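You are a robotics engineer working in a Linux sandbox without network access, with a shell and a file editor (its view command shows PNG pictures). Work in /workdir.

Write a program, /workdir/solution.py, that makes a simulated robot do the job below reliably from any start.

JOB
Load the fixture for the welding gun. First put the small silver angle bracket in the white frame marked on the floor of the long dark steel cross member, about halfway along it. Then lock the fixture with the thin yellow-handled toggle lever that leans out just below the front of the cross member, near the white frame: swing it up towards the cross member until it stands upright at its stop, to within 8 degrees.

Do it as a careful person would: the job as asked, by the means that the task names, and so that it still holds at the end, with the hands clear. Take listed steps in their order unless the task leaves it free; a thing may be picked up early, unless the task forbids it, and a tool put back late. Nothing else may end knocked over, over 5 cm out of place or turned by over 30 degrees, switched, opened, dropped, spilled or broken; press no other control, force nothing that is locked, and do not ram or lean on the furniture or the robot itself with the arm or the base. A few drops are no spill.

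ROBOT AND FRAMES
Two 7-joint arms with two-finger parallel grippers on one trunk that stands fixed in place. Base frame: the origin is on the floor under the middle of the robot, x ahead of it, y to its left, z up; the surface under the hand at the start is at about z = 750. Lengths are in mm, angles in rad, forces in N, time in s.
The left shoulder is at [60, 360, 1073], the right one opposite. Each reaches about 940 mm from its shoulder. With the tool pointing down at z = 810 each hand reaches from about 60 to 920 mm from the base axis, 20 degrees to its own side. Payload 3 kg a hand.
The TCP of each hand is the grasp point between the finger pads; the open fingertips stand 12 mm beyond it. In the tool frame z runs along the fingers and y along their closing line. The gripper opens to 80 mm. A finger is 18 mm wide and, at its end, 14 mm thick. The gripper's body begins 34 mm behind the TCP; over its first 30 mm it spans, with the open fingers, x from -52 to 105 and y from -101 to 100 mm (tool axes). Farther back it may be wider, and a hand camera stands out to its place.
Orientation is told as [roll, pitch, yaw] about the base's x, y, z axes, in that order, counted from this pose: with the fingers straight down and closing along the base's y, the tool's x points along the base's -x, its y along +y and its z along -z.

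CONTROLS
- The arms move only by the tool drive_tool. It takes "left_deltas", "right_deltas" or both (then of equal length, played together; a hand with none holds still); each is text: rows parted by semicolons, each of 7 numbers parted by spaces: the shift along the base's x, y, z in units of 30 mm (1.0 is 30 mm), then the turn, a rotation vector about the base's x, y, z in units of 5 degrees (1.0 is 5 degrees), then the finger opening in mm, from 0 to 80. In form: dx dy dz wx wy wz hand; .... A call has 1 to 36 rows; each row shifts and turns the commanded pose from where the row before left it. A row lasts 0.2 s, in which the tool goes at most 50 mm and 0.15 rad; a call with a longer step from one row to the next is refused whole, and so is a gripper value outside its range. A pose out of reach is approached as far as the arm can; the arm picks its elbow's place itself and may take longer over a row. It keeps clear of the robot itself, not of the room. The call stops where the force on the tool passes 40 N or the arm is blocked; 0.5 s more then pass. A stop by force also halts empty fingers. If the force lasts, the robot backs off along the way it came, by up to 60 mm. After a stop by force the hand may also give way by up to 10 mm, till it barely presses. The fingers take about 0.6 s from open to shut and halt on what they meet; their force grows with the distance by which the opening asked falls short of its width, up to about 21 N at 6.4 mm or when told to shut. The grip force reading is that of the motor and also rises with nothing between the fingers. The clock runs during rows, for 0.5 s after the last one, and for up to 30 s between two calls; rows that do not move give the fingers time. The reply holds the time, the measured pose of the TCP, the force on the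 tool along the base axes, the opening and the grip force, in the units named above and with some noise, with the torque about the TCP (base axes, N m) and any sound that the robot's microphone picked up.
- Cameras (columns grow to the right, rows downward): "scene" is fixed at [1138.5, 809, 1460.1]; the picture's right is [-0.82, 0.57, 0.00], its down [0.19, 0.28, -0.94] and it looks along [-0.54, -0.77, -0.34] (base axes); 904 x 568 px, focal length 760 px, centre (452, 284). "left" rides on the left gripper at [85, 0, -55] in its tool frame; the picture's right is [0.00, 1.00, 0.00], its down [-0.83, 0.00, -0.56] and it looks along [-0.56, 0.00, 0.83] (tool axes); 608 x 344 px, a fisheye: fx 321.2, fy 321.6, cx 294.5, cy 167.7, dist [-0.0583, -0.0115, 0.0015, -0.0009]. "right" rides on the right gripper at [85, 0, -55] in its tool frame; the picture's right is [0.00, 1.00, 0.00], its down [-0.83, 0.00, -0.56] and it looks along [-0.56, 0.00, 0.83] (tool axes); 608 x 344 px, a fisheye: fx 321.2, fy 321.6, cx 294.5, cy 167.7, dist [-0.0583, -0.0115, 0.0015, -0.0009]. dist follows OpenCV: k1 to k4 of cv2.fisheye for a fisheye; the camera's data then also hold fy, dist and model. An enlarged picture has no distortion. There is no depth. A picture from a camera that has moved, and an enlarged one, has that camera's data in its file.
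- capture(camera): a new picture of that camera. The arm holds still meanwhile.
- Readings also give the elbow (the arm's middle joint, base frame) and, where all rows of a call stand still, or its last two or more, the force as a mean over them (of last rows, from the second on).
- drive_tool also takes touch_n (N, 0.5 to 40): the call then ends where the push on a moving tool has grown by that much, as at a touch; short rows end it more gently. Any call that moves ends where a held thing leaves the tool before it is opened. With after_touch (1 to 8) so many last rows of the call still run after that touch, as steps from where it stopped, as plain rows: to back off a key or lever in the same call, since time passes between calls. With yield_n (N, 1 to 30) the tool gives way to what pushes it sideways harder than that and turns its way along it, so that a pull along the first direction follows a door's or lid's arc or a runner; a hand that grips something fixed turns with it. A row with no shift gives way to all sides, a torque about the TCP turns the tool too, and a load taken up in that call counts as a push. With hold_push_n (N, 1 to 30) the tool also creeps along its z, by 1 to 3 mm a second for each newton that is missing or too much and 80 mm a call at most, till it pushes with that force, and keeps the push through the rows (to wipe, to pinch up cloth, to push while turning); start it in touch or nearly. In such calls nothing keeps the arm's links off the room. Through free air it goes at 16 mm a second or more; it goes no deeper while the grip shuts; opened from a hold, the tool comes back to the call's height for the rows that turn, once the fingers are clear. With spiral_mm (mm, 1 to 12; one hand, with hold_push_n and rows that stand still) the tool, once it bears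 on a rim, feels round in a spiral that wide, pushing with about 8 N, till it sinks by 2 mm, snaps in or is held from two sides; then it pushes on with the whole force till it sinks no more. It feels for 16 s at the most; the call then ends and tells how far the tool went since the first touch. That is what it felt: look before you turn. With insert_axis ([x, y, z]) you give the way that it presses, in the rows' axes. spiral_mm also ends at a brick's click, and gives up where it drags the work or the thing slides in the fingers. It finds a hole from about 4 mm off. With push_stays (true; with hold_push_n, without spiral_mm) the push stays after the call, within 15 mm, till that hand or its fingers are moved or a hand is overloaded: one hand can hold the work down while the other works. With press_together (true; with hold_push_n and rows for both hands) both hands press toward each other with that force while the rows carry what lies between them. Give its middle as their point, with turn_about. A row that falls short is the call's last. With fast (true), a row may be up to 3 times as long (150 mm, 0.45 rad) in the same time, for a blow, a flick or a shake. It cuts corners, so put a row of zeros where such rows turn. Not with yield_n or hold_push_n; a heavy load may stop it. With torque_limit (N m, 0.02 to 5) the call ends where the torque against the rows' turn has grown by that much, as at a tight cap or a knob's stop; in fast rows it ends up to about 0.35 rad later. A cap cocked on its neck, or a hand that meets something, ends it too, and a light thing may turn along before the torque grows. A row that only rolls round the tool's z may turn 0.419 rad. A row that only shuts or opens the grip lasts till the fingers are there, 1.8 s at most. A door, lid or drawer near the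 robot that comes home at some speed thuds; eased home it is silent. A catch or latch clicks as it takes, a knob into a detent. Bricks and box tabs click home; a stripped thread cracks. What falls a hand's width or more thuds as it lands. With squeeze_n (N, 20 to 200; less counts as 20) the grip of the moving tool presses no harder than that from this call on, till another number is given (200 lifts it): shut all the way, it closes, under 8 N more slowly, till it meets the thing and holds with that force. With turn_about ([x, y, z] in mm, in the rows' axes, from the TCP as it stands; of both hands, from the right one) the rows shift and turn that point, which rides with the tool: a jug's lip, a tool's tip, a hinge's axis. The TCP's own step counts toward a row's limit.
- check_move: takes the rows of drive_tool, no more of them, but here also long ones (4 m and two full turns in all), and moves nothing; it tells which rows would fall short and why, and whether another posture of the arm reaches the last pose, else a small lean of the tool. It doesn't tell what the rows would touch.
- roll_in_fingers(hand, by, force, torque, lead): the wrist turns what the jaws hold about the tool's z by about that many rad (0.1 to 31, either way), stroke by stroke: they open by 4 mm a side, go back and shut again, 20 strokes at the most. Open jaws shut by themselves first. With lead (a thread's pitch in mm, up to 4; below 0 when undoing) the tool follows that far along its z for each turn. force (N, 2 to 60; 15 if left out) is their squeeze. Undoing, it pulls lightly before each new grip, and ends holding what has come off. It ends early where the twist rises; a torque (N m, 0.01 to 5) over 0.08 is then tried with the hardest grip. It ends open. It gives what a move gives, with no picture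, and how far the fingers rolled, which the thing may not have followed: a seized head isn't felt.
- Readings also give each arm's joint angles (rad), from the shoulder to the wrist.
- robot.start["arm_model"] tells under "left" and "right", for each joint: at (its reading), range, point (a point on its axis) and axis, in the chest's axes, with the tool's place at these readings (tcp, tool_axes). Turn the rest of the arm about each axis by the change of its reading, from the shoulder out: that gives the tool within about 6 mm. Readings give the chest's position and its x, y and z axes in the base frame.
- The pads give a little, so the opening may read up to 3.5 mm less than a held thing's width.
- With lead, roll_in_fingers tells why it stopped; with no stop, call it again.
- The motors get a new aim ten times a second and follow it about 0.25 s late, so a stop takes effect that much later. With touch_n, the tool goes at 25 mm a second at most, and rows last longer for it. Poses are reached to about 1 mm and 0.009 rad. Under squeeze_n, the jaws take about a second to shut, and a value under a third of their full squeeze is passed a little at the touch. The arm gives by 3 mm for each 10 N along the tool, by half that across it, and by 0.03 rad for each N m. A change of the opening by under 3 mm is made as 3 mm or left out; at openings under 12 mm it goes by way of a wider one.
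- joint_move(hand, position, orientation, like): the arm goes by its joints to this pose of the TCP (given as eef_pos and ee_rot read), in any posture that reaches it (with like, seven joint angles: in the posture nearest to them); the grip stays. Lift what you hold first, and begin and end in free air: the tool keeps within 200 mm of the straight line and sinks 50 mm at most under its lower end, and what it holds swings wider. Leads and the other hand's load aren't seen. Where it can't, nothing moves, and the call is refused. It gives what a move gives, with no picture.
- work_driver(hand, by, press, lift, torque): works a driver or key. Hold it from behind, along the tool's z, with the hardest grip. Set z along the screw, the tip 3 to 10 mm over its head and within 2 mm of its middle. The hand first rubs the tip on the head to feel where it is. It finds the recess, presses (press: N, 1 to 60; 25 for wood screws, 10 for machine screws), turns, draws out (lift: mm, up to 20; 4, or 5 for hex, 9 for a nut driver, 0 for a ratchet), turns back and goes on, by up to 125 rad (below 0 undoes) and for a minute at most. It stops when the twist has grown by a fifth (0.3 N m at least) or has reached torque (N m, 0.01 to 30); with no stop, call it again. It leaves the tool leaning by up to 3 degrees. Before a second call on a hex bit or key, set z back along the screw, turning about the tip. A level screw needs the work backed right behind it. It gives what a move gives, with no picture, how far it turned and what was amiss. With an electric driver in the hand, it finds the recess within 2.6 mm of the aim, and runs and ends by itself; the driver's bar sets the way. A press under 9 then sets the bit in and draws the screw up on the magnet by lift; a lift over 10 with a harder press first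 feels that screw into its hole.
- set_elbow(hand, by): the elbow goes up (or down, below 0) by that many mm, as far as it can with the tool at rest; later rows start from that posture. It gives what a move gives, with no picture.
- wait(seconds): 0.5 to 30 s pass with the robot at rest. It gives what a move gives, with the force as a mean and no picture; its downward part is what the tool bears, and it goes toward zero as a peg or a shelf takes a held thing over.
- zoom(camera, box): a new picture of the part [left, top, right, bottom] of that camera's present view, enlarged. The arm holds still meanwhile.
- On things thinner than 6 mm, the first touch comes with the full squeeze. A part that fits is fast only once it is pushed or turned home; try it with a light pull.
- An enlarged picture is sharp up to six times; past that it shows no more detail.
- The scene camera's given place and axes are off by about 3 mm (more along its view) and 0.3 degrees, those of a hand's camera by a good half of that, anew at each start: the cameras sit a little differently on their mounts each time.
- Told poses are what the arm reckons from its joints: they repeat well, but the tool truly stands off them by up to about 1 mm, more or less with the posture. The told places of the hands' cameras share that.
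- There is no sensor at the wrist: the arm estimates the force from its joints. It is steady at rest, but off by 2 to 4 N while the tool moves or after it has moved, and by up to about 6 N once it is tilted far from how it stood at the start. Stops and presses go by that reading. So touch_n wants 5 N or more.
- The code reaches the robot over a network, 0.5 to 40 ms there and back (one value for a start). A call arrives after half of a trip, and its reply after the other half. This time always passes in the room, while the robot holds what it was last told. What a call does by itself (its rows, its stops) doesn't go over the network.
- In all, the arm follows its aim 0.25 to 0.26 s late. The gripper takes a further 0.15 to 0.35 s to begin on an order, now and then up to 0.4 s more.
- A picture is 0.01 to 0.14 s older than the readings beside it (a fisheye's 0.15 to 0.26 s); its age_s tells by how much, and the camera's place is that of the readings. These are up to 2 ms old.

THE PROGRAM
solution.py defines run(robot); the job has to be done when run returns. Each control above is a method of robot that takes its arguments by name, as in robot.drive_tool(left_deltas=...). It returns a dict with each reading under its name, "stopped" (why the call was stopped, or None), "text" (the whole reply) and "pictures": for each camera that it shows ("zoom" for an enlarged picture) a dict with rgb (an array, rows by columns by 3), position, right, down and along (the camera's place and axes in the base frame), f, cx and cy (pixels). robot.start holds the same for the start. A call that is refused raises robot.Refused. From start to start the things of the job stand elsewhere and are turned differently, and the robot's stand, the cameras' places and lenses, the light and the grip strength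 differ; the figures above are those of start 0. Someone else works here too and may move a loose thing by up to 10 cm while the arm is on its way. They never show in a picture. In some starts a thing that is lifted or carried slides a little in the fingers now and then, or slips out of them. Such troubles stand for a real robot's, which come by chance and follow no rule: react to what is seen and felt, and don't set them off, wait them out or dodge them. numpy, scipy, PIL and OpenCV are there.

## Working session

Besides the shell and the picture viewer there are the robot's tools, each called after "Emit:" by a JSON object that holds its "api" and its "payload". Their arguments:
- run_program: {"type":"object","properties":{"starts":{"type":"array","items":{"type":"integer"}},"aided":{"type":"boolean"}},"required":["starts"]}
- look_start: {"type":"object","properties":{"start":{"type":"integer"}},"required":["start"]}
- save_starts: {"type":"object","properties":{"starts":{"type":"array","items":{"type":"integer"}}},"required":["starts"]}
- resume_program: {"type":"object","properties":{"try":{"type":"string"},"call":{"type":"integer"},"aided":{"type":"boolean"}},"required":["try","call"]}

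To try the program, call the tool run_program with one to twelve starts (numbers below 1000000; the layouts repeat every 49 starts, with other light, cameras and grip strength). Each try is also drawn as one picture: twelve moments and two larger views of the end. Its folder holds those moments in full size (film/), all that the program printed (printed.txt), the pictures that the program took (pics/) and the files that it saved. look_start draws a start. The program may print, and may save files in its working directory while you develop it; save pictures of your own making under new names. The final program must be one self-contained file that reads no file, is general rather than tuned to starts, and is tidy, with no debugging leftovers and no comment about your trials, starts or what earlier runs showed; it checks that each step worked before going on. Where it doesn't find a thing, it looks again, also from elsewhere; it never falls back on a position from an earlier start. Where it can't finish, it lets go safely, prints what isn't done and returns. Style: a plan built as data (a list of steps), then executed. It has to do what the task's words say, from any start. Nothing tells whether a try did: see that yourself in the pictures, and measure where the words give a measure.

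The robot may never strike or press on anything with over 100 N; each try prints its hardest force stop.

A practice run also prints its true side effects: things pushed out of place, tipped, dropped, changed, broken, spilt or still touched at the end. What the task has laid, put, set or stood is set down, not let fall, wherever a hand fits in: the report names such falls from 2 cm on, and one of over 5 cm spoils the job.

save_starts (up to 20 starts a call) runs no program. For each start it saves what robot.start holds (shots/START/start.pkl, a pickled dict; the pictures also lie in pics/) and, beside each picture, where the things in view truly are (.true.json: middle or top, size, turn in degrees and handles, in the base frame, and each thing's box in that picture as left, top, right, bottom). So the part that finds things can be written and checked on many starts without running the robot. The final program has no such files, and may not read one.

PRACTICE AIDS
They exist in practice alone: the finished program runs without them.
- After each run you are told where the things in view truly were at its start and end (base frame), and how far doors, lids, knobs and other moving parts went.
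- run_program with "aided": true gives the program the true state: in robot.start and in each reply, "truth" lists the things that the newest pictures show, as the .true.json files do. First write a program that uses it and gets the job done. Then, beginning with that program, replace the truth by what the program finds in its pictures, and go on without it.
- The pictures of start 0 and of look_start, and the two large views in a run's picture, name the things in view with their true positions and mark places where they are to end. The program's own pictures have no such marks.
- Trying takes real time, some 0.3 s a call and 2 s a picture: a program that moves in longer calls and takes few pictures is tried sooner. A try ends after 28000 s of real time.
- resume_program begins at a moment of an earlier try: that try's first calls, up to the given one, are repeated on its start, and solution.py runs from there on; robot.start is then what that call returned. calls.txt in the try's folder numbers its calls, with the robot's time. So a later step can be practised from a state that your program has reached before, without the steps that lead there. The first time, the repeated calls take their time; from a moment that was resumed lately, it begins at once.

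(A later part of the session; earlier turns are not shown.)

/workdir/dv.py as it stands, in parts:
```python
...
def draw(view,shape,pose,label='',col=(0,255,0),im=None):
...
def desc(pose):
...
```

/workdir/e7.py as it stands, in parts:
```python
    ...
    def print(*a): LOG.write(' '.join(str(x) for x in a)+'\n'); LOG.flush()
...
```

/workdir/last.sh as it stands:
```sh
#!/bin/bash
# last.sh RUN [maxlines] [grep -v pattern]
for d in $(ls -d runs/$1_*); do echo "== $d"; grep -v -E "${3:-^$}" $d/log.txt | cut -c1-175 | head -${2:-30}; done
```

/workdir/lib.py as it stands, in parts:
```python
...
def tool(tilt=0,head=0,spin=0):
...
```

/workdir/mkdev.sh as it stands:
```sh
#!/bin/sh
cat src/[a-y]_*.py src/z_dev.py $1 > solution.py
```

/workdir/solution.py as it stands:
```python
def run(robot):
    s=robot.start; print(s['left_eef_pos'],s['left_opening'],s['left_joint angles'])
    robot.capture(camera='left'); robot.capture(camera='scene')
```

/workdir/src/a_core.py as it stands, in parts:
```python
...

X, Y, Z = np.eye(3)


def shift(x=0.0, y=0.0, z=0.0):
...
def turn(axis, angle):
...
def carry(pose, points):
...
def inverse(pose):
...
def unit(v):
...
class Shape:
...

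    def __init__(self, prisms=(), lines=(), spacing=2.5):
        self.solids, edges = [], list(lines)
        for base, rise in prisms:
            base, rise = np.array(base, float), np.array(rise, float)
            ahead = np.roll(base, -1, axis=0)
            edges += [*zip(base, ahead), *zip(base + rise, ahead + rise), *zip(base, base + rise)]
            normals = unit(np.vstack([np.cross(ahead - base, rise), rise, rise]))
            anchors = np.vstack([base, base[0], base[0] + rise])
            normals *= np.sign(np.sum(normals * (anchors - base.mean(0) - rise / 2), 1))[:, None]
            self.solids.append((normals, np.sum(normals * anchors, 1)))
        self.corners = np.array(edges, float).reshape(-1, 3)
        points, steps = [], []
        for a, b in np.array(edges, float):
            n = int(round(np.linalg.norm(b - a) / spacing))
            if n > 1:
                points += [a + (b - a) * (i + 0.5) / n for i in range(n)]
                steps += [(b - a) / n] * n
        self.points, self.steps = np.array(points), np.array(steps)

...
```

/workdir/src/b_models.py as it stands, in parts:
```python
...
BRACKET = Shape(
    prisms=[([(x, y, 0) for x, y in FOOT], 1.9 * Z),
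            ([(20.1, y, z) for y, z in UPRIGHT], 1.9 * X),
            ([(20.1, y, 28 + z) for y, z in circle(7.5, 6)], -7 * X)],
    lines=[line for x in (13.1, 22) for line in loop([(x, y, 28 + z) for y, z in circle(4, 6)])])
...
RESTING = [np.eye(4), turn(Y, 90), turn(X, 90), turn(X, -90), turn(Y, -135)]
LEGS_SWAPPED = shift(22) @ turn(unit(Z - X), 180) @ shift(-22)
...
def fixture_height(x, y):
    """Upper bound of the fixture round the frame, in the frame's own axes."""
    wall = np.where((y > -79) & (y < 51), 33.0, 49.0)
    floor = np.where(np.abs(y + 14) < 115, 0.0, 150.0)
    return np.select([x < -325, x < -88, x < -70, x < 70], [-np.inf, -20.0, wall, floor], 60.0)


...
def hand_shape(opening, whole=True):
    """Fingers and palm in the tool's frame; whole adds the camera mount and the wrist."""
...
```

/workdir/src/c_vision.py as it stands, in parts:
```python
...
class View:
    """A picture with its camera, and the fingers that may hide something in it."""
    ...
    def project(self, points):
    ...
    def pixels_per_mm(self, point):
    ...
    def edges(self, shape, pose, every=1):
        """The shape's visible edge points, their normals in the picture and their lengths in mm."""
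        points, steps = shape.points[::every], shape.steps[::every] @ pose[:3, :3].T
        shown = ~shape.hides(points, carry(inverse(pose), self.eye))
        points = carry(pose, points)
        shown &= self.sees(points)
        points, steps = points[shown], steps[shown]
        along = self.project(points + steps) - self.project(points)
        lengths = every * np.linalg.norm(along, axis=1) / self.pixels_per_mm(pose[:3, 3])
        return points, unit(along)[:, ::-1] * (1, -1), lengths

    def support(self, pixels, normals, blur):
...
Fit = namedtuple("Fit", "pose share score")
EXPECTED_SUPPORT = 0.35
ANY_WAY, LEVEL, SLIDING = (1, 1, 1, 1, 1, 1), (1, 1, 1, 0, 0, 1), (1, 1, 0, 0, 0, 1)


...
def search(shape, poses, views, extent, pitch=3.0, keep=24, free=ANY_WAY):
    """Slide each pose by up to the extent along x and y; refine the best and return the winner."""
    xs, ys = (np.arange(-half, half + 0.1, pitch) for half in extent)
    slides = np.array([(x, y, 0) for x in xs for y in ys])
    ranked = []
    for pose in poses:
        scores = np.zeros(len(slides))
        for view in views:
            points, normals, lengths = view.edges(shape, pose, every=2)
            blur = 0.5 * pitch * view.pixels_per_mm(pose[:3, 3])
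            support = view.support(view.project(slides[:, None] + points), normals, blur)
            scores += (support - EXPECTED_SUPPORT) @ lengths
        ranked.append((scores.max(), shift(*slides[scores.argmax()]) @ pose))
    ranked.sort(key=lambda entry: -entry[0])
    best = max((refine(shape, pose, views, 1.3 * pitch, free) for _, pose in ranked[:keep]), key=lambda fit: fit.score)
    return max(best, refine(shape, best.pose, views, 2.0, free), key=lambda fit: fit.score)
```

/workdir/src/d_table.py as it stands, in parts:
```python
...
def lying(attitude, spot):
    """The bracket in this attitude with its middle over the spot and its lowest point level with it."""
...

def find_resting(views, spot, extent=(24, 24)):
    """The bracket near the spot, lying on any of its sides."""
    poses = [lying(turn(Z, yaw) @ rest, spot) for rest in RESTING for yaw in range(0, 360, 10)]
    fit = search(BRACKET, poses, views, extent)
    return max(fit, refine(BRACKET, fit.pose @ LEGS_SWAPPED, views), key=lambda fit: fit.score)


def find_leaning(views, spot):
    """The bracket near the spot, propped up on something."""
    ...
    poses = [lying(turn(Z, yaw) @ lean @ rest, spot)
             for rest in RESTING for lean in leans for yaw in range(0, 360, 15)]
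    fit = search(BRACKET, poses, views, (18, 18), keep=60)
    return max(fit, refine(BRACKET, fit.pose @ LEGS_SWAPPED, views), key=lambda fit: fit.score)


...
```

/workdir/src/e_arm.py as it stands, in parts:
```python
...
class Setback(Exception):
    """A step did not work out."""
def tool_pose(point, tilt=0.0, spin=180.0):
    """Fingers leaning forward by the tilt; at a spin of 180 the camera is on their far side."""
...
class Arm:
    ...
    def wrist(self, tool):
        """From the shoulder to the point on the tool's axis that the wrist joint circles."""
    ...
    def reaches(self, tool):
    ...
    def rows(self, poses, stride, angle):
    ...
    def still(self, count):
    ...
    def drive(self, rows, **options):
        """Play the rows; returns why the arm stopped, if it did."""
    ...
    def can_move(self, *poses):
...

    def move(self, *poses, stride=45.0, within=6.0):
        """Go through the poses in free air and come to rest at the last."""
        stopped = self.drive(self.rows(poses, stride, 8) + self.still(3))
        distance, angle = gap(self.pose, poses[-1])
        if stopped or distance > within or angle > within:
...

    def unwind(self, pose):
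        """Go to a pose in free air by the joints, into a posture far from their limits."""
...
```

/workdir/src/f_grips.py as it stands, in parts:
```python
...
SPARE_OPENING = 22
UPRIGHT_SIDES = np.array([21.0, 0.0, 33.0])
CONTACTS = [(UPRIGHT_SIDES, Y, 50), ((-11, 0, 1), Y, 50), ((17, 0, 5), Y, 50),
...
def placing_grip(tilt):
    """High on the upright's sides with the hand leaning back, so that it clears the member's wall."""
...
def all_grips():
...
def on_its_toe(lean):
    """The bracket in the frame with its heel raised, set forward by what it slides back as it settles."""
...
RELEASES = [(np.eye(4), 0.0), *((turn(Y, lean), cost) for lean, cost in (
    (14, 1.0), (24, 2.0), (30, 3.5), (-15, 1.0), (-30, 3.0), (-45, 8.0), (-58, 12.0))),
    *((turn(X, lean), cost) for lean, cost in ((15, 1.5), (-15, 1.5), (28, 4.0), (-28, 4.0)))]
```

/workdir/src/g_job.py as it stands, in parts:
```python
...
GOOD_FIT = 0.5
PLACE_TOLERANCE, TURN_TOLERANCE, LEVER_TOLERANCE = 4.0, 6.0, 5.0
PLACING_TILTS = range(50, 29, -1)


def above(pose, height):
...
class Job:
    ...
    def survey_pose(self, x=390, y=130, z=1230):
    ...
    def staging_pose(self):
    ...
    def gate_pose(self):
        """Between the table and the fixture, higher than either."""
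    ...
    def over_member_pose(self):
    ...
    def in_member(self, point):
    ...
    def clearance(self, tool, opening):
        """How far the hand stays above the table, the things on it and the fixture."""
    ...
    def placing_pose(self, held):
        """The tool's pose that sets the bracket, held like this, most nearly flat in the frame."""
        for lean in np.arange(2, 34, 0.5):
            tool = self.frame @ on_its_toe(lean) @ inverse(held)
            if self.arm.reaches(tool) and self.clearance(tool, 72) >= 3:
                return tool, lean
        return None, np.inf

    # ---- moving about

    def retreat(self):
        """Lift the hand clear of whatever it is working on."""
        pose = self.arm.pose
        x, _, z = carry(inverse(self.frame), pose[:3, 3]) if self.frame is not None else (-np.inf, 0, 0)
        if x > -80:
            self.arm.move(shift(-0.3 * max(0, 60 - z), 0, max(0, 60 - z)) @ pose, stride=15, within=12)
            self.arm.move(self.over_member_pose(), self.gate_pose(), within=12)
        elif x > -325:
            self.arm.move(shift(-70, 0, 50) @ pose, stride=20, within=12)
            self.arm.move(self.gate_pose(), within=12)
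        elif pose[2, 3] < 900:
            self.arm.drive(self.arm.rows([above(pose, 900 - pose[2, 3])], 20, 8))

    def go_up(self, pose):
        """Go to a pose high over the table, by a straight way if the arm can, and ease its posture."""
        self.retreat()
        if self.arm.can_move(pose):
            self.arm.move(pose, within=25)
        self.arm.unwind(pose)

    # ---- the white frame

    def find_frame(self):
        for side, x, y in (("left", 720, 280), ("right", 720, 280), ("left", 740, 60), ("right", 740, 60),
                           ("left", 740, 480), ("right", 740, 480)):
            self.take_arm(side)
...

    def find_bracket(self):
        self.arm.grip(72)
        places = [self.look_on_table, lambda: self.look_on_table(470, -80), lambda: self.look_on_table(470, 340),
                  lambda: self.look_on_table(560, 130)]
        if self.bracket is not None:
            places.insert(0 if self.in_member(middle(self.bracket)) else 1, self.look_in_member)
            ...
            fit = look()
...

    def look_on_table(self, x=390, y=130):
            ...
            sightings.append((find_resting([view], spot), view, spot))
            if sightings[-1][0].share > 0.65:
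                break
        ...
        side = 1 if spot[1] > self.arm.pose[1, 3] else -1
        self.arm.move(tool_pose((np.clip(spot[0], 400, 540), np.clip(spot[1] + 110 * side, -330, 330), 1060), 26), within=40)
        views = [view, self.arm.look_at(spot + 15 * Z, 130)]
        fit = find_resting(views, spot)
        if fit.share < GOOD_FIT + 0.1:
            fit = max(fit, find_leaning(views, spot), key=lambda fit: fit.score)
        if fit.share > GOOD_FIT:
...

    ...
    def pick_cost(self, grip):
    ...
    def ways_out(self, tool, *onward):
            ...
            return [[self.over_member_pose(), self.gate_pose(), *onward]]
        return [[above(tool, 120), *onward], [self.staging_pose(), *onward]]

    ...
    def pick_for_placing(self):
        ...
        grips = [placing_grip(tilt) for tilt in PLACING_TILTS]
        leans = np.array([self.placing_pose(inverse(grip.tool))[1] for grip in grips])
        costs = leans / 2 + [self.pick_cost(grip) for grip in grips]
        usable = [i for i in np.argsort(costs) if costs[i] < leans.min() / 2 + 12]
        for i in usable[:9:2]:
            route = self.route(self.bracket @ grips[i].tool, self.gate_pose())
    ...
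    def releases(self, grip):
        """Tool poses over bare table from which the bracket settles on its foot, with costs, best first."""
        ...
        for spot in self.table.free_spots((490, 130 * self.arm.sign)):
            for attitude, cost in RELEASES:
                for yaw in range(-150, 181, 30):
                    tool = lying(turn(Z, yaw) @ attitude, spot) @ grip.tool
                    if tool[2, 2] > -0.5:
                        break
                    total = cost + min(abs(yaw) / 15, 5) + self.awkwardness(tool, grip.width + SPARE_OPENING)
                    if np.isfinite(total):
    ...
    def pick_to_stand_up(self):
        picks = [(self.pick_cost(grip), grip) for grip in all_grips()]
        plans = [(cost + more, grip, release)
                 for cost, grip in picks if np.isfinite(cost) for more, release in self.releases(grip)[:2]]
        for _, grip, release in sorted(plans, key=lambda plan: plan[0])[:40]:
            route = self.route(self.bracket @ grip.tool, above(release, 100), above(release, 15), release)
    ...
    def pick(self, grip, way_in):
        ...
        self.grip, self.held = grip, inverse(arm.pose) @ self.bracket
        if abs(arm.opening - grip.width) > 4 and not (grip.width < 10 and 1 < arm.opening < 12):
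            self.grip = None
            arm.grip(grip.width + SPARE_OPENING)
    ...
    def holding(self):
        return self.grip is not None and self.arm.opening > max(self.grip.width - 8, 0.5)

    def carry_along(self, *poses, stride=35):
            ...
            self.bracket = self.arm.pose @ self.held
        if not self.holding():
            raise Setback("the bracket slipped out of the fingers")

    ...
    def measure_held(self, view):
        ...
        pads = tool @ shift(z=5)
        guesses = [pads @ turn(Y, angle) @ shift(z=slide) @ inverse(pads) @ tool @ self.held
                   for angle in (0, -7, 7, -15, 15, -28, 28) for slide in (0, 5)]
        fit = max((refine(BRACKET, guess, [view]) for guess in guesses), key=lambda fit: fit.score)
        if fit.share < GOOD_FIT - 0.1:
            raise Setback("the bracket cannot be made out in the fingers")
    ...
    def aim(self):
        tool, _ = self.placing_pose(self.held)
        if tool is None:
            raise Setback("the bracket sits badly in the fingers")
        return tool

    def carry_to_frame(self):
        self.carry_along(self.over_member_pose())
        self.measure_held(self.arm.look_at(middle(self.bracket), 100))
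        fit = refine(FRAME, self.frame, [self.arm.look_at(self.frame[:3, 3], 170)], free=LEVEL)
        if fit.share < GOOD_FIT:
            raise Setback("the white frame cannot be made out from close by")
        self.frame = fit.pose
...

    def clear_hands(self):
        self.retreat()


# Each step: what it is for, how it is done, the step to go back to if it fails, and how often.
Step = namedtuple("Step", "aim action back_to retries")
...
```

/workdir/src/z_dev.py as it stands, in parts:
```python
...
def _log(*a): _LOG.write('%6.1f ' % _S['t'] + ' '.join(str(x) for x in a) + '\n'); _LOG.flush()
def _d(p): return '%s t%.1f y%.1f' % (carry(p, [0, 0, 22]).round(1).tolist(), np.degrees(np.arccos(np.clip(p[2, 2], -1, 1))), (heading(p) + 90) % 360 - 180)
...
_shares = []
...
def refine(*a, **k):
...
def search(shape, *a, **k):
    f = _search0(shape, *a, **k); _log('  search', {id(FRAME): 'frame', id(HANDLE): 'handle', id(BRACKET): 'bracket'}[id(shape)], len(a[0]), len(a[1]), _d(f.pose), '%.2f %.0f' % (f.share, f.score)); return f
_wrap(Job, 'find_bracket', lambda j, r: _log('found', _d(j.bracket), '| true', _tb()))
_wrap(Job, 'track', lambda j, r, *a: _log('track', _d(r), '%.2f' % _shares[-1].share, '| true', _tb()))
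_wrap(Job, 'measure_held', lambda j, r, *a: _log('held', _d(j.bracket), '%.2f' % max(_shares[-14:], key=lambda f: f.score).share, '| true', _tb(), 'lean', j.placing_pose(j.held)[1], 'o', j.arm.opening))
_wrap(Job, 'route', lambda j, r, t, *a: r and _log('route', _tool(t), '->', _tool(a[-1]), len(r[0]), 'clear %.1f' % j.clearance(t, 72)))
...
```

```bash
cd /workdir && python - <<'EOF'
import re
def sub(f,a,b,n=1):
    s=open(f).read(); assert s.count(a)>=1,(f,a); open(f,'w').write(s.replace(a,b,n))
sub('src/b_models.py',"np.abs(y + 14) < 115, 0.0, 150.0","(y > -135) & (y < 150), 0.0, 150.0")
sub('src/f_grips.py',"[21.0, 0.0, 33.0]","[21.0, 0.0, 34.5]")
sub('src/d_table.py','''def find_resting(views, spot, extent=(24, 24)):
    """The bracket near the spot, lying on any of its sides."""
    poses = [lying(turn(Z, yaw) @ rest, spot) for rest in RESTING for yaw in range(0, 360, 10)]
    fit = search(BRACKET, poses, views, extent)
    return max(fit, refine(BRACKET, fit.pose @ LEGS_SWAPPED, views), key=lambda fit: fit.score)
''','''def tell_legs_apart(fit, views):
    """The better of the fit and its look-alike, rated view by view, as views disagree a little."""
    fits = []
    for pose in (fit.pose, refine(BRACKET, fit.pose @ LEGS_SWAPPED, views).pose):
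        _, shares, scores = zip(*(refine(BRACKET, pose, [view], 1.5, SHIFTING) for view in views))
        fits.append(Fit(pose, np.mean(shares), np.mean(scores)))
    return best_of(fits)


def find_resting(views, spot, extent=(24, 24)):
    """The bracket near the spot, lying on any of its sides."""
    poses = [lying(turn(Z, yaw) @ rest, spot) for rest in RESTING for yaw in range(0, 360, 10)]
    return tell_legs_apart(search(BRACKET, poses, views, extent), views)
''')
sub('src/d_table.py','''    fit = search(BRACKET, poses, views, (18, 18), keep=60)
    return max(fit, refine(BRACKET, fit.pose @ LEGS_SWAPPED, views), key=lambda fit: fit.score)
''','''    return tell_legs_apart(search(BRACKET, poses, views, (18, 18), keep=60), views)
''')
sub('src/c_vision.py','''ANY_WAY, LEVEL, SLIDING = (1, 1, 1, 1, 1, 1), (1, 1, 1, 0, 0, 1), (1, 1, 0, 0, 0, 1)
''','''ANY_WAY, LEVEL = (1, 1, 1, 1, 1, 1), (1, 1, 1, 0, 0, 1)
SHIFTING, SLIDING = (1, 1, 1, 0, 0, 0), (1, 1, 0, 0, 0, 1)


def best_of(fits):
    return max(fits, key=lambda fit: fit.score)
''')
sub('src/c_vision.py','''    best = max((refine(shape, pose, views, 1.3 * pitch, free) for _, pose in ranked[:keep]), key=lambda fit: fit.score)
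    return max(best, refine(shape, best.pose, views, 2.0, free), key=lambda fit: fit.score)
''','''    best = best_of(refine(shape, pose, views, 1.3 * pitch, free) for _, pose in ranked[:keep])
    return best_of([best, refine(shape, best.pose, views, 2.0, free)])
''')
g='src/g_job.py'
s=open(g).read()
a=s.index('    def retreat(self):'); b=s.index('    # ---- the white frame')
s=s[:a]+'''    def retreat(self):
        """Lift the hand clear of whatever it is working on and bring it over the table."""
        arm, pose = self.arm, self.arm.pose
        if pose[0, 3] < TABLE_END:
            return arm.steer(above(pose, max(0, 900 - pose[2, 3])), stride=20)
        if self.frame is None:
            return arm.steer(self.survey_pose())
        rise = max(0, 80 + (self.frame - pose)[2, 3])
        if self.in_member(pose[:3, 3]):
            arm.steer(shift(-0.3 * rise, 0, rise) @ pose, stride=15)
            arm.steer(self.over_member_pose())
        else:
            arm.steer(shift(-min(rise, 70), 0, rise) @ pose, stride=20)
        return arm.steer(self.gate_pose())

    def go_up(self, pose):
        """Go to a pose high over the table, by a straight way if the arm can, and ease its posture."""
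        self.retreat()
        if self.arm.can_move(pose):
            self.arm.steer(pose)
        if self.arm.pose[0, 3] > TABLE_END + 60 or self.arm.pose[2, 3] < 850:
            raise Setback("the hand cannot get clear")
        self.arm.unwind(pose)

'''+s[b:]
s=s.replace('PLACING_TILTS = range(50, 29, -1)\n','PLACING_TILTS = range(50, 29, -1)\nTABLE_END = 645.0\n')
s=s.replace("if sightings[-1][0].share > 0.65:","if sightings[-1][0].share > GOOD_FIT + 0.05:")
s=s.replace('''        self.arm.move(tool_pose((np.clip(spot[0], 400, 540), np.clip(spot[1] + 110 * side, -330, 330), 1060), 26), within=40)
''','''        self.arm.steer(tool_pose((np.clip(spot[0], 400, 540), np.clip(spot[1] + 110 * side, -330, 330), 1060), 26))
''')
s=s.replace("fit = max(fit, find_leaning(views, spot), key=lambda fit: fit.score)","fit = best_of([fit, find_leaning(views, spot)])")
s=s.replace("fit = max((refine(BRACKET, guess, [view]) for guess in guesses), key=lambda fit: fit.score)","fit = best_of(refine(BRACKET, guess, [view]) for guess in guesses)")
s=s.replace('''    def find_bracket(self):
        self.arm.grip(72)
''','''    def find_bracket(self):
        if self.holding():
            raise Setback("the bracket could not be set down")
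        self.arm.grip(72)
''')
s=s.replace("return [[above(tool, 120), *onward], [self.staging_pose(), *onward]]","return [[above(tool, 70), self.staging_pose(), *onward], [above(tool, 120), *onward]]")
s=s.replace('''        picks = [(self.pick_cost(grip), grip) for grip in all_grips()]
        plans = [(cost + more, grip, release)
                 for cost, grip in picks if np.isfinite(cost) for more, release in self.releases(grip)[:2]]
''','''        picks = [(self.pick_cost(grip), grip) for grip in all_grips() if releases_for(grip)]
        picks.sort(key=lambda pick: pick[0] + min(cost for _, cost in releases_for(pick[1])))
        plans = [(cost + more, grip, release)
                 for cost, grip in picks[:30] if np.isfinite(cost) for more, release in self.releases(grip)[:2]]
''')
s=s.replace("for attitude, cost in RELEASES:","for attitude, cost in releases_for(grip):")
s=s.replace('''                    if tool[2, 2] > -0.5:
                        break
''','')
s=s.replace('''        if abs(arm.opening - grip.width) > 4 and not (grip.width < 10 and 1 < arm.opening < 12):
''','''        if not self.holding():
''')
s=s.replace('''        return self.grip is not None and self.arm.opening > max(self.grip.width - 8, 0.5)
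''','''        return self.grip is not None and max(self.grip.width - 6, 0.5) < self.arm.opening < self.grip.width + 9
''')
s=s.replace('''    def carry_to_frame(self):
        self.carry_along(self.over_member_pose())
''','''    def carry_to_frame(self):
        if not self.arm.can_move(self.over_member_pose(), above(self.aim(), 35), self.aim()):
            self.go_up(self.survey_pose())
            self.carry_along(self.gate_pose())
        self.carry_along(self.over_member_pose())
''')
s=s.replace('''    def clear_hands(self):
        self.retreat()
''','''    def clear_hands(self):
        self.retreat()
        if self.arm.pose[0, 3] > TABLE_END + 60:
            raise Setback("the hand is still near the fixture")
''')
open(g,'w').write(s)
open('src/f_grips.py','a').write('''

def releases_for(grip):
    """Those of the attitudes at which the fingers point far enough down."""
    return [(attitude, cost) for attitude, cost in RELEASES if (attitude @ grip.tool)[2, 2] < -0.53]
''')
sub('src/e_arm.py','''    def move(self, *poses, stride=45.0, within=6.0):
        """Go through the poses in free air and come to rest at the last."""
        stopped = self.drive(self.rows(poses, stride, 8) + self.still(3))
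''','''    def steer(self, *poses, stride=45.0):
        """Go through the poses in free air as far as the arm can, and come to rest."""
        return self.drive(self.rows(poses, stride, 8) + self.still(3))

    def move(self, *poses, stride=45.0, within=6.0):
        """Go through the poses in free air; the hand has to arrive at the last."""
        stopped = self.steer(*poses, stride=stride)
''')
EOF
sed -i "s/_log('  search'/_log('  search'/" src/z_dev.py
cat >> src/z_dev.py <<'EOF'
_tla = tell_legs_apart
def tell_legs_apart(fit, views):
    f = _tla(fit, views); _log('  legs', _d(f.pose), '%.2f %.0f' % (f.share, f.score)); return f
EOF
./mkdev.sh; python -c "import solution" && rm -f log.txt
```

```text
(no output)
```

Emit:
{"api": "run_program", "payload": {"starts": [0], "aided": true}}

```text
start 0: the program ran to its end; ended at 290 s after 181 calls; force stops 0; side effects: none; picture: runs/018_start0/film.png
truly, at the start (base frame, mm): reinforcing bracket middle [320.0, -85.0, 775.0], turned -90.0 degrees; white frame in the cross member top [970.0, 220.0, 1043.0], turned -90.0 degrees; yellow toggle lever middle [779.0, 116.0, 992.0], turned to 60.0 degrees (shut 0.0, open 60.0)
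truly, at the end (base frame, mm): reinforcing bracket middle [455.0, 152.0, 772.0], turned -90.0 degrees; white frame in the cross member top [970.0, 220.0, 1043.0], turned -90.0 degrees; yellow toggle lever middle [779.0, 116.0, 992.0], turned to 60.0 degrees (shut 0.0, open 60.0); worn electrode cap middle [530.0, 65.0, 761.0], turned -90.0 degrees; worn electrode cap middle [550.0, 20.0, 761.0], turned -90.0 degrees; worn electrode cap middle [530.0, -25.0, 761.0], turned -90.0 degrees; wire brush middle [475.0, 385.0, 770.0], turned -86.0 degrees; marker pen middle [468.0, -40.0, 759.0], turned -95.0 degrees; blue bracket tray middle [320.0, -85.0, 759.0], turned -90.0 degrees; shop rag middle [553.0, -247.0, 753.0], its own corners [[456.0, -153.0, 753.0], [457.0, -338.0, 753.0], [643.0, -338.0, 755.0], [643.0, -153.0, 753.0]], 100% lying open
truly, parts that move: yellow toggle lever turns from 0 (shut) to 60 (open) degrees: 60 at the start, 60 to 60 on the way, 60 at the end; green weld button slides from 0 (shut) to 4 (open) mm: -0 at the start, -0 to -0 on the way, -0 at the end; white jaw button slides from 0 (shut) to 4 (open) mm: -0 at the start, -0 to -0 on the way, -0 at the end; inner left clamp arm turns from -3 (shut) to 100 (open) degrees: -0.4 at the start, -0.4 to -0.4 on the way, -0.4 at the end; clamp switch turns from 0 (shut) to 60 (open) degrees: 0 at the start, 0 to 0 on the way, 0 at the end; blue reset button slides from 0 (shut) to 4 (open) mm: -0 at the start, -0 to -0 on the way, -0 at the end; weld switch turns from 0 (shut) to 60 (open) degrees: 0 at the start, 0 to 0 on the way, 0 at the end; zero count button slides from 0 (shut) to 4 (open) mm: -0 at the start, -0 to -0 on the way, -0 at the end
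Could not set the bracket in the white frame: the bracket sits badly in the fingers
Could not set the bracket in the white frame: the bracket sits badly in the fingers
Could not carry the bracket to the cross member: the bracket sits badly in the fingers
Could not set the bracket in the white frame: the bracket sits badly in the fingers
Could not set the bracket in the white frame: the bracket sits badly in the fingers
Not done: set the bracket in the white frame; see that the bracket sits in the frame; find the lever; swing the lever upright; see that the lever stands upright; take the hands clear
```

```bash
cd /workdir && ./last.sh 018 50 search
```

```text
== runs/018_start0
  16.7 == find_frame ok [ 969.8  217.7 1047. ] y0.0 0.83 (17s real)
  23.8   legs [321.7, -88.7, 772.6] t0.5 y-89.9 0.73 170
  28.2   legs [322.1, -87.8, 775.4] t0.4 y-90.1 0.68 145
  28.2 found [322.1, -87.8, 775.4] t0.4 y-90.1 | true [320.0, -85.0, 775.0] t0 y-90.0
  28.2 route [339.0, -88.0, 791.0] lean[0.0, -49.0] spin180 -> [560.0, 174.0, 1180.0] lean[0.0, -45.0] spin180 2 clear 13.8
  35.9 track [319.8, -86.3, 773.4] t0.5 y-90.0 0.75 | true [320.0, -85.0, 775.0] t0 y-90.0
  41.2 track [318.2, -86.2, 774.0] t2.7 y-90.0 0.67 | true [320.0, -85.0, 775.0] t0 y-90.0
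  51.4 == fetch_bracket ok  (40s real)
  54.7 held [893.4, 217.8, 1165.5] t1.0 y-90.0 0.64 | true [897.0, 219.0, 1166.0] t7 y-90.0 lean inf o 49.6
  54.7 == carry_to_frame ok [ 970.5  218.2 1044.5] y0.0 0.83 (9s real)
  54.7 == set_in_frame the bracket sits badly in the fingers  (0s real)
  70.5 let go [474.0, 153.0, 786.0] lean[0.0, -54.0] spin180 aim [472.3, 153.0, 789.4]
  72.8 == put_aside ok  (21s real)
  81.5   legs [460.0, 150.6, 764.9] t2.7 y-90.2 0.75 209
  85.5   legs [460.1, 150.6, 771.9] t0.8 y-90.0 0.80 219
  85.5 found [460.1, 150.6, 771.9] t0.8 y-90.0 | true [459.0, 153.0, 772.0] t0 y-90.0
  85.5 route [477.0, 151.0, 788.0] lean[0.0, -49.0] spin180 -> [560.0, 175.0, 1180.0] lean[0.0, -45.0] spin180 2 clear 23.1
  93.1 track [458.3, 151.4, 771.1] t0.5 y-90.2 0.80 | true [459.0, 153.0, 772.0] t0 y-90.0
  98.4 track [458.2, 151.6, 771.3] t0.6 y-90.2 0.81 | true [459.0, 153.0, 772.0] t0 y-90.0
 107.5 == fetch_bracket ok  (45s real)
 110.8 held [895.0, 217.1, 1163.0] t1.7 y-90.2 0.67 | true [898.0, 218.0, 1163.0] t5 y-90.0 lean inf o 49.6
 110.8 == carry_to_frame ok [ 970.8  218.2 1044.6] y-0.0 0.83 (9s real)
 110.8 == set_in_frame the bracket sits badly in the fingers  (0s real)
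 126.9 let go [472.0, 153.0, 786.0] lean[1.0, -56.0] spin181 aim [472.0, 152.9, 789.0]
 129.3 == put_aside ok  (21s real)
 137.8   legs [458.0, 151.3, 763.5] t2.9 y-89.9 0.71 175
 142.0   legs [458.4, 151.1, 772.3] t0.7 y-89.7 0.79 213
 142.0 found [458.4, 151.1, 772.3] t0.7 y-89.7 | true [457.0, 153.0, 772.0] t0 y-90.0
 142.0 route [475.0, 151.0, 788.0] lean[0.0, -49.0] spin180 -> [560.0, 175.0, 1180.0] lean[0.0, -45.0] spin180 2 clear 23.5
 149.5 track [456.3, 151.9, 770.9] t0.5 y-89.8 0.81 | true [457.0, 153.0, 772.0] t0 y-90.0
 154.8 track [456.2, 152.0, 771.4] t0.6 y-89.9 0.83 | true [457.0, 153.0, 772.0] t0 y-90.0
 163.8 == fetch_bracket ok  (40s real)
 163.8 == carry_to_frame the bracket sits badly in the fingers [ 970.8  218.2 1044.6] y-0.0 0.83 (0s real)
 173.0   stop: stopped in row 9 (left hand): the force on the tool changed by as much as was asked; the c
 175.3 let go [470.0, 152.0, 787.0] lean[-0.0, -48.0] spin180 aim [469.0, 152.1, 787.4]
 177.6 == put_aside ok  (13s real)
 187.1   legs [455.2, 150.5, 764.1] t0.2 y-90.6 0.84 258
 190.6   legs [453.8, 150.4, 770.0] t1.5 y-90.2 0.68 156
 190.6 found [453.8, 150.4, 770.0] t1.5 y-90.2 | true [452.0, 153.0, 772.0] t0 y-91.0
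 190.6 route [471.0, 150.0, 786.0] lean[-0.0, -50.0] spin180 -> [560.0, 175.0, 1180.0] lean[0.0, -45.0] spin180 2 clear 21.6
 198.2 track [452.3, 151.7, 771.2] t0.6 y-90.6 0.82 | true [452.0, 153.0, 772.0] t0 y-91.0
 203.5 track [452.0, 151.5, 771.4] t0.6 y-90.5 0.82 | true [452.0, 153.0, 772.0] t0 y-91.0
 212.5 == fetch_bracket ok  (40s real)
 215.8 held [893.1, 217.5, 1162.3] t1.9 y-90.1 0.67 | true [896.0, 219.0, 1163.0] t5 y-90.0 lean inf o 49.6
 215.8 == carry_to_frame ok [ 970.6  218.2 1044.6] y-0.0 0.83 (7s real)
 215.8 == set_in_frame the bracket sits badly in the fingers  (0s real)
 231.4 let go [470.0, 151.0, 787.0] lean[1.0, -56.0] spin181 aim [470.2, 151.1, 789.9]
 233.7 == put_aside ok  (15s real)
 242.6   legs [457.1, 148.3, 764.7] t0.2 y-89.7 0.84 228
 246.2   legs [456.3, 148.3, 771.9] t0.7 y-89.4 0.81 222
```

```bash
cd /workdir && cat >> dv.py <<'EOF'
def mkview(d):
    eye,axes,focal,centre,fish=d['cam']
    pic=dict(rgb=d['rgb'],position=eye,right=axes[0],down=axes[1],along=axes[2],f=focal[0],fy=focal[1],cx=centre[0],cy=centre[1])
    if fish is not None: pic.update(model='fisheye',dist=fish)
    return View(pic,(d['tool'],hand_shape(round(max(d['opening'],0)),whole=False)))
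def loadviews(run): return pickle.load(open(glob.glob('/workdir/runs/%s*/views.pkl'%run)[0],'rb'))
EOF
cat > t16.py <<'EOF'
from dv import *
D=loadviews('018')
for i,d in enumerate(D[:18]): print(i,d['t'],d['rgb'].shape,d['tool'][:3,3].round(),d['opening'],d['aim'][1:] )
ims=[]
for i,d in enumerate(D):
    if abs(d['t']-110.8)<1 and d['aim'][1]==100:
        v=mkview(d); t=d['truth']['reinforcing bracket']; print(t)
        P=shift(*t['centre'])@turn(Y,-5)@shift(z=-22)
        f=refine(BRACKET,P,[v]); f2=refine(BRACKET,P,[v],2.0,SHIFTING)
        print(desc(P),desc(f.pose),f.share,desc(f2.pose),f2.share)
        ims+=[v.rgb[:,:,::-1].copy(),draw(v,BRACKET,f.pose,'free'),draw(v,BRACKET,f2.pose,'shift')]
cv2.imwrite('v/a.png',np.hstack([cv2.resize(i,(560,560)) for i in ims]))
EOF
python t16.py
```

```text
0 11.1 (608, 608, 3) [ 721.  279. 1290.] 80.0 (500,)
1 11.1 (608, 608, 3) [ 721.  279. 1290.] 80.0 (170,)
2 23.8 (344, 608, 3) [ 390.  129. 1230.] 72.0 ()
3 23.8 (608, 608, 3) [ 390.  129. 1230.] 72.0 (130,)
4 28.2 (608, 608, 3) [ 400. -191. 1060.] 72.0 (130,)
5 35.9 (608, 608, 3) [340. -88. 846.] 72.0 (110,)
6 41.2 (608, 608, 3) [337. -86. 789.] 72.0 (110,)
7 54.7 (608, 608, 3) [ 912.  219. 1182.] 49.6 (100,)
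8 54.7 (608, 608, 3) [ 912.  219. 1182.] 49.6 (170,)
9 81.5 (344, 608, 3) [ 390.  130. 1230.] 71.6 ()
10 81.5 (608, 608, 3) [ 390.  130. 1230.] 71.6 (130,)
11 85.5 (608, 608, 3) [ 464.  260. 1060.] 71.6 (130,)
12 93.1 (608, 608, 3) [477. 150. 843.] 71.6 (110,)
13 98.4 (608, 608, 3) [475. 151. 788.] 71.6 (110,)
14 110.8 (608, 608, 3) [ 914.  218. 1180.] 49.6 (100,)
15 110.8 (608, 608, 3) [ 914.  218. 1180.] 49.6 (170,)
16 137.8 (344, 608, 3) [ 390.  130. 1231.] 71.6 ()
17 137.8 (608, 608, 3) [ 390.  130. 1231.] 71.6 (130,)
{'name': 'reinforcing bracket', 'centre': [898.0, 218.0, 1163.0], 'size': [50.0, 44.0, 44.0], 'yaw': -90.0, 'tilt': 5, 'foot_top_z': [1139.0, 1187.0]}
[ 898.  218. 1163.] tilt 5.0 yaw -90.0 [ 895.   217.1 1163.1] tilt 1.7 yaw -90.2 0.6661948315929087 [ 897.7  217.1 1162.6] tilt 5.0 yaw -90.0 0.5603528807090908
```

View /workdir/v/a.png

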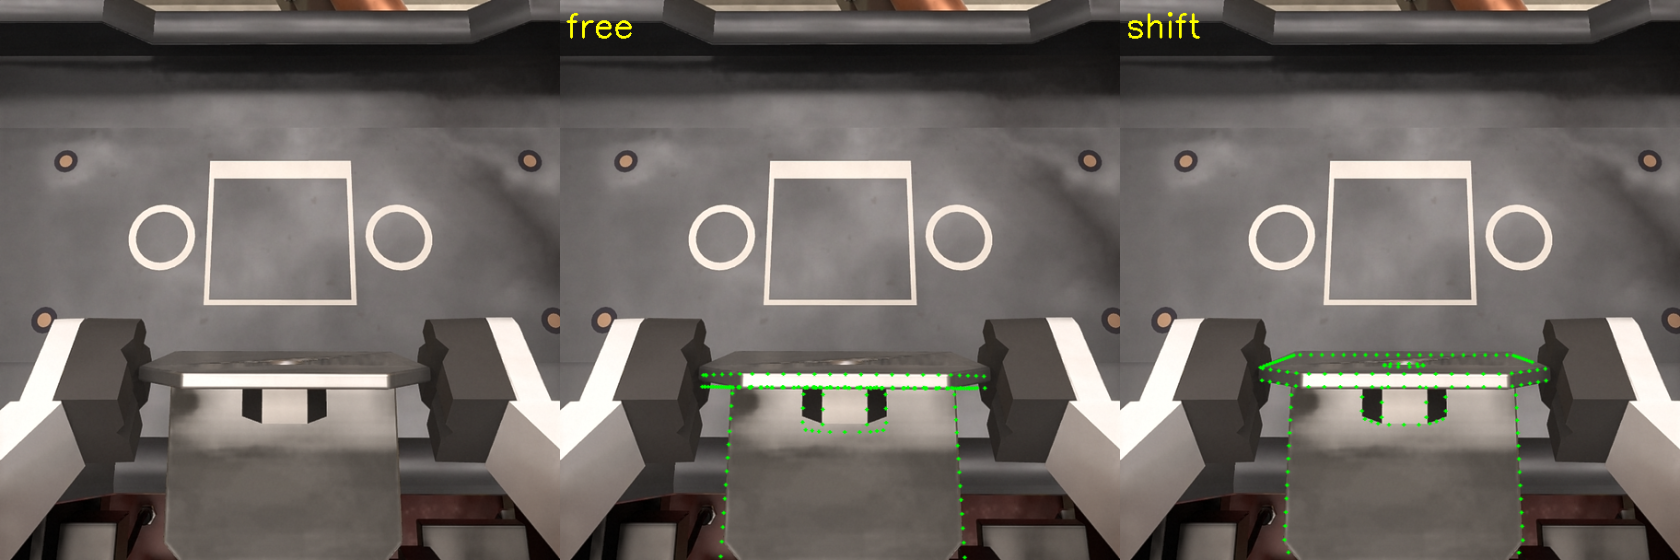

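```bash
cd /workdir && cat > t17.py <<'EOF'
from dv import *
class R: start=pickle.load(open('shots/0/start.pkl','rb'))
j=Job(R); j.arm=j.arms['left']
class T:
    def height(s,p): return np.full(len(p),750.)
j.table=T()
for Fy in (170,220,320,420):
    j.frame=shift(970,Fy,1043.5)
    for name,pert in (('0',np.eye(4)),('+x2',shift(2)),('-x2',shift(-2)),('+z2',shift(z=2)),('-z2',shift(z=-2))):
        print(Fy,name,[ (t,float(j.placing_pose(inverse(pert@placing_grip(t).tool))[1])) for t in (30,34,38,42,44,46,48,50,54,58)])
j.frame=shift(970,220,1043.5)
for t in (36,44,49):
  print(t)
  for lean in range(2,34,3):
    tool=j.frame@on_its_toe(lean)@placing_grip(t).tool
    x,y,z=j.arm.wrist(tool)@tool[:3,:3]
    print('  ',lean,'%.1f %.1f'%(np.hypot(z,np.hypot(x,y)-88),j.clearance(tool,72)),end=';')
  print()
EOF
python t17.py
```

```text
170 0 [(30, 26.0), (34, 23.0), (38, inf), (42, inf), (44, inf), (46, inf), (48, inf), (50, inf), (54, inf), (58, inf)]
170 +x2 [(30, 27.0), (34, 24.0), (38, 21.5), (42, inf), (44, inf), (46, inf), (48, inf), (50, inf), (54, inf), (58, inf)]
170 -x2 [(30, 25.0), (34, 22.0), (38, 19.0), (42, inf), (44, inf), (46, inf), (48, inf), (50, inf), (54, inf), (58, inf)]
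170 +z2 [(30, 25.5), (34, 22.5), (38, 20.0), (42, inf), (44, inf), (46, inf), (48, inf), (50, inf), (54, inf), (58, inf)]
170 -z2 [(30, 26.0), (34, 23.5), (38, inf), (42, inf), (44, inf), (46, inf), (48, inf), (50, inf), (54, inf), (58, inf)]
220 0 [(30, 21.0), (34, 18.0), (38, 15.0), (42, 12.0), (44, 10.5), (46, 9.0), (48, 7.5), (50, 6.0), (54, inf), (58, inf)]
220 +x2 [(30, 22.0), (34, 19.0), (38, 16.0), (42, 13.0), (44, 11.5), (46, 10.0), (48, 8.5), (50, inf), (54, inf), (58, inf)]
220 -x2 [(30, 20.0), (34, 17.0), (38, 14.0), (42, 11.0), (44, 9.5), (46, 8.0), (48, 6.5), (50, inf), (54, inf), (58, inf)]
220 +z2 [(30, 20.5), (34, 17.5), (38, 14.5), (42, 11.5), (44, 10.5), (46, 9.0), (48, 7.5), (50, 6.0), (54, 3.0), (58, inf)]
220 -z2 [(30, 21.0), (34, 18.0), (38, 15.0), (42, 12.0), (44, 10.5), (46, 9.0), (48, 7.5), (50, inf), (54, inf), (58, inf)]
320 0 [(30, 16.0), (34, 13.0), (38, 9.5), (42, 6.5), (44, 5.0), (46, 3.5), (48, 2.0), (50, 2.0), (54, inf), (58, inf)]
320 +x2 [(30, 17.0), (34, 14.0), (38, 10.5), (42, 7.5), (44, 6.0), (46, 4.5), (48, 2.5), (50, 2.0), (54, 2.0), (58, inf)]
320 -x2 [(30, 15.5), (34, 12.0), (38, 9.0), (42, 5.5), (44, 4.0), (46, 2.5), (48, 2.0), (50, 2.0), (54, inf), (58, inf)]
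320 +z2 [(30, 16.0), (34, 13.0), (38, 9.5), (42, 6.5), (44, 5.0), (46, 3.5), (48, 2.0), (50, 2.0), (54, 2.0), (58, inf)]
320 -z2 [(30, 16.5), (34, 13.0), (38, 10.0), (42, 6.5), (44, 5.0), (46, 3.5), (48, 2.0), (50, 2.0), (54, inf), (58, inf)]
420 0 [(30, 16.5), (34, 13.5), (38, 10.5), (42, 7.0), (44, 5.5), (46, 4.0), (48, 2.5), (50, 2.0), (54, inf), (58, inf)]
420 +x2 [(30, 17.5), (34, 14.5), (38, 11.0), (42, 8.0), (44, 6.5), (46, 5.0), (48, 3.5), (50, 2.0), (54, 2.0), (58, inf)]
420 -x2 [(30, 16.0), (34, 12.5), (38, 9.5), (42, 6.0), (44, 4.5), (46, 3.0), (48, 2.0), (50, 2.0), (54, inf), (58, inf)]
420 +z2 [(30, 16.5), (34, 13.5), (38, 10.0), (42, 7.0), (44, 5.5), (46, 4.0), (48, 2.5), (50, 2.0), (54, 2.0), (58, inf)]
420 -z2 [(30, 17.0), (34, 13.5), (38, 10.5), (42, 7.0), (44, 5.5), (46, 4.0), (48, 2.0), (50, 2.0), (54, inf), (58, inf)]
36
   2 751.3 24.9;   5 743.0 26.9;   8 735.2 23.4;   11 728.0 19.0;   14 721.3 14.6;   17 715.2 10.2;   20 709.7 6.0;   23 704.9 3.2;   26 700.8 -0.9;   29 697.3 -3.7;   32 694.6 -6.7;
44
   2 733.7 18.0;   5 727.0 13.7;   8 720.9 9.4;   11 715.5 6.8;   14 710.6 2.7;   17 706.5 -1.3;   20 702.9 -4.1;   23 700.1 -6.9;   26 697.9 -9.7;   29 696.4 -13.4;   32 695.4 -16.3;
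49
   2 725.0 10.0;   5 719.5 5.9;   8 714.6 1.8;   11 710.3 -0.8;   14 706.7 -4.7;   17 703.7 -7.4;   20 701.4 -10.2;   23 699.8 -13.0;   26 698.7 -15.8;   29 698.2 -18.8;   32 698.1 -21.7;
```

```bash
cd /workdir && python - <<'EOF'
def sub(f,a,b,n=1):
    s=open(f).read(); assert s.count(a)>=1,(f,a); open(f,'w').write(s.replace(a,b,n))
sub('src/c_vision.py','''        """The shape's visible edge points, their normals in the picture and their lengths in mm."""
''','''        """The shape's visible edge points, their normals in the picture and their lengths in mm.

        Edges that fall together in the picture share their length.
        """
''')
sub('src/c_vision.py','''        along = self.project(points + steps) - self.project(points)
        lengths = every * np.linalg.norm(along, axis=1) / self.pixels_per_mm(pose[:3, 3])
        return points, unit(along)[:, ::-1] * (1, -1), lengths
''','''        starts, ends = self.project([points, points + every * steps]) / self.pixels_per_mm(pose[:3, 3])
        lengths, tangents = np.linalg.norm(ends - starts, axis=1), unit(ends - starts)
        normals = tangents[:, ::-1] * (1, -1)
        along, across = (axes @ starts.T - np.sum(axes * starts, 1)[:, None] for axes in (tangents, normals))
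        span = every * EDGE_SPACING
        near = np.clip(1 - np.abs(along) / span, 0, 1) * np.clip(1.3 - np.abs(across), 0, 1)
        crowding = (near * (np.abs(normals @ normals.T) > 0.9)) @ lengths / span
        return points, normals, lengths / np.maximum(crowding, 1)
''')
sub('src/a_core.py','''    def __init__(self, prisms=(), lines=(), spacing=2.5):''','''    def __init__(self, prisms=(), lines=()):''')
sub('src/a_core.py','''/ spacing))''','''/ EDGE_SPACING))''')
sub('src/a_core.py','''X, Y, Z = np.eye(3)
''','''X, Y, Z = np.eye(3)
EDGE_SPACING = 2.5
''')
EOF
ls runs | tr '\n' ' '; python - <<'EOF'
import pickle,glob
for f in sorted(glob.glob('/workdir/runs/01[01]_*/data.pkl'))[:3]:
    D=pickle.load(open(f,'rb')); print(f,[d['tag'] for d in D], D[0]['zoom'] and D[0]['zoom'].keys(), type(D[0]['tcp']))
EOF
```

```text
002_start1 005_start0 006_start0 007_start0 008_start0 009_start0 010_start17 010_start2 010_start23 010_start3 010_start36 010_start8 011_start1 011_start10 011_start11 011_start12 011_start13 011_start17 011_start26 011_start36 011_start4 011_start5 011_start6 011_start9 012_start12 012_start9 013_start1 014_start1 015_start1 016_start1 017_start1 018_start0 /workdir/runs/010_start17/data.pkl ['survey', 'look', 'look', 'look', 'lift', 'over', 'hover', 'placed', 'lever', 'lever2', 'locked'] None <class 'tuple'>
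/workdir/runs/010_start2/data.pkl ['survey', 'look', 'look', 'look', 'lift', 'over', 'hover', 'placed', 'lever', 'lever2', 'locked'] None <class 'tuple'>
/workdir/runs/010_start23/data.pkl ['survey', 'look', 'look', 'look', 'lift', 'over', 'hover', 'placed', 'lever', 'lever2', 'locked'] None <class 'tuple'>
```

```bash
cd /workdir && cat > t18.py <<'EOF'
from dv import *
for run in sys.argv[1:]:
  D=loadviews(run)
  for i,d in enumerate(D):
    if len(d['aim'])>1 and d['aim'][1]==100:
        v=mkview(d); t=d['truth']['reinforcing bracket']
        P=shift(*t['centre'])@turn(Y,-t['tilt'])@shift(z=-22)
        tool=d['tool']; pads=tool@shift(z=5)
        print(i,'true',desc(P))
        for reach in (4,1.5):
          out=[]
          for a in (0,-3,3,-6,6,-10,10):
            f=refine(BRACKET,pads@turn(Y,a)@inverse(pads)@P,[v],reach)
            e=inverse(P)@f.pose
            out.append('%d:%.1f/%.1f/%.2f/%.0f'%(a,np.degrees(np.arcsin(-e[0,2])),carry(e,[-22,0,0])[0]+22,f.share,f.score))
          print('   ',reach,' '.join(out))
EOF
python t18.py 018
```

```text
7 true [ 897.  219. 1166.] tilt 7.0 yaw -90.0
    4 0:-8.0/-6.5/0.57/50 -3:-7.9/-6.5/0.58/51 3:-4.7/-4.0/0.50/43 -6:-7.9/-6.5/0.58/51 6:0.6/0.2/0.70/103 -10:-7.9/-6.2/0.57/48 10:0.6/0.2/0.70/103
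    1.5 0:0.6/0.2/0.70/102 -3:0.6/0.2/0.70/102 3:0.6/0.2/0.70/102 -6:-8.0/-6.5/0.57/50 6:0.6/0.2/0.70/102 -10:-12.0/-7.1/0.48/36 10:0.6/0.2/0.70/102
14 true [ 898.  218. 1163.] tilt 5.0 yaw -90.0
    4 0:-6.7/-5.4/0.56/48 -3:-6.7/-5.4/0.56/48 3:-6.7/-5.4/0.56/48 -6:-6.7/-5.4/0.57/49 6:-5.1/-4.3/0.61/60 -10:-6.7/-5.4/0.57/49 10:-5.1/-4.3/0.61/59
    1.5 0:1.1/0.5/0.72/107 -3:-5.1/-4.3/0.61/59 3:1.1/0.5/0.72/107 -6:-5.1/-4.3/0.61/59 6:1.1/0.5/0.72/107 -10:-9.4/-5.2/0.45/27 10:1.1/0.5/0.72/107
26 true [ 896.  219. 1163.] tilt 5.0 yaw -90.0
    4 0:-6.9/-5.4/0.57/49 -3:-6.7/-5.1/0.57/49 3:-6.9/-5.4/0.57/49 -6:-6.7/-5.1/0.57/49 6:-5.3/-4.4/0.63/63 -10:-6.7/-5.1/0.57/49 10:1.0/0.6/0.71/107
    1.5 0:1.0/0.6/0.71/107 -3:-5.3/-4.4/0.63/63 3:1.0/0.6/0.71/107 -6:-5.3/-4.4/0.63/63 6:1.0/0.6/0.71/107 -10:-9.5/-5.3/0.43/22 10:5.8/4.7/0.39/12
33 true [ 897.  219. 1161.] tilt 5.0 yaw -90.0
    4 0:-5.5/-4.9/0.60/57 -3:-7.1/-5.9/0.59/54 3:-7.1/-5.9/0.59/54 -6:-7.1/-5.9/0.57/49 6:-5.5/-4.9/0.60/57 -10:-7.1/-5.9/0.57/49 10:0.9/0.1/0.72/107
    1.5 0:0.9/0.1/0.72/107 -3:0.9/0.1/0.72/107 3:0.9/0.1/0.72/107 -6:-5.5/-4.9/0.60/57 6:0.9/0.1/0.72/107 -10:-9.8/-5.8/0.45/26 10:5.5/4.1/0.39/14
```

```bash
cd /workdir && python - <<'EOF'
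def sub(f,a,b,n=1):
    s=open(f).read(); assert s.count(a)>=1,(f,a); open(f,'w').write(s.replace(a,b,n))
g='src/g_job.py'
sub(g,'''        """The tool's pose that sets the bracket, held like this, most nearly flat in the frame."""
        for lean in np.arange(2, 34, 0.5):
            tool = self.frame @ on_its_toe(lean) @ inverse(held)
            if self.arm.reaches(tool) and self.clearance(tool, 72) >= 3:
                return tool, lean
        return None, np.inf
''','''        """The tool's pose that sets the bracket, held like this, most nearly flat in the frame, and its cost."""
        for lean in np.arange(2, 34, 0.5):
            tool = self.frame @ on_its_toe(lean) @ inverse(held)
            if self.arm.reaches(tool):
                room = self.clearance(tool, 72)
                return tool, lean / 2 + 1.5 * max(0, 6 - room) if room > 0.5 else np.inf
        return None, np.inf
''')
sub(g,'''        leans = np.array([self.placing_pose(inverse(grip.tool))[1] for grip in grips])
        costs = leans / 2 + [self.pick_cost(grip) for grip in grips]
        usable = [i for i in np.argsort(costs) if costs[i] < leans.min() / 2 + 12]
''','''        placing = np.array([self.placing_pose(inverse(grip.tool))[1] for grip in grips])
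        costs = placing + [self.pick_cost(grip) for grip in grips]
        usable = [i for i in np.argsort(costs) if costs[i] < placing.min() + 12]
''')
sub(g,'''        tool, _ = self.placing_pose(self.held)
        if tool is None:
''','''        tool, cost = self.placing_pose(self.held)
        if np.isinf(cost):
''')
sub(g,'range(50, 29, -1)','range(46, 29, -1)')
sub(g,'''        guesses = [pads @ turn(Y, angle) @ shift(z=slide) @ inverse(pads) @ tool @ self.held
                   for angle in (0, -7, 7, -15, 15, -28, 28) for slide in (0, 5)]
        fit = best_of(refine(BRACKET, guess, [view]) for guess in guesses)
''','''        guesses = [pads @ turn(Y, angle) @ inverse(pads) @ tool @ self.held for angle in range(-30, 31, 2)]
        fit = search(BRACKET, guesses, [view], (7.5, 1.5), 1.5, keep=10)
''')
sub('src/z_dev.py',"'%.2f' % max(_shares[-14:], key=lambda f: f.score).share","'%.2f' % _shares[-1].share")
sub('src/z_dev.py',"'lean', j.placing_pose(j.held)[1]","'cost %.1f' % j.placing_pose(j.held)[1], 'th0 %.1f' % np.degrees(np.arctan2(j.held[2, 0], -j.held[2, 2]))")
EOF
./mkdev.sh
```

```text
(no output)
```

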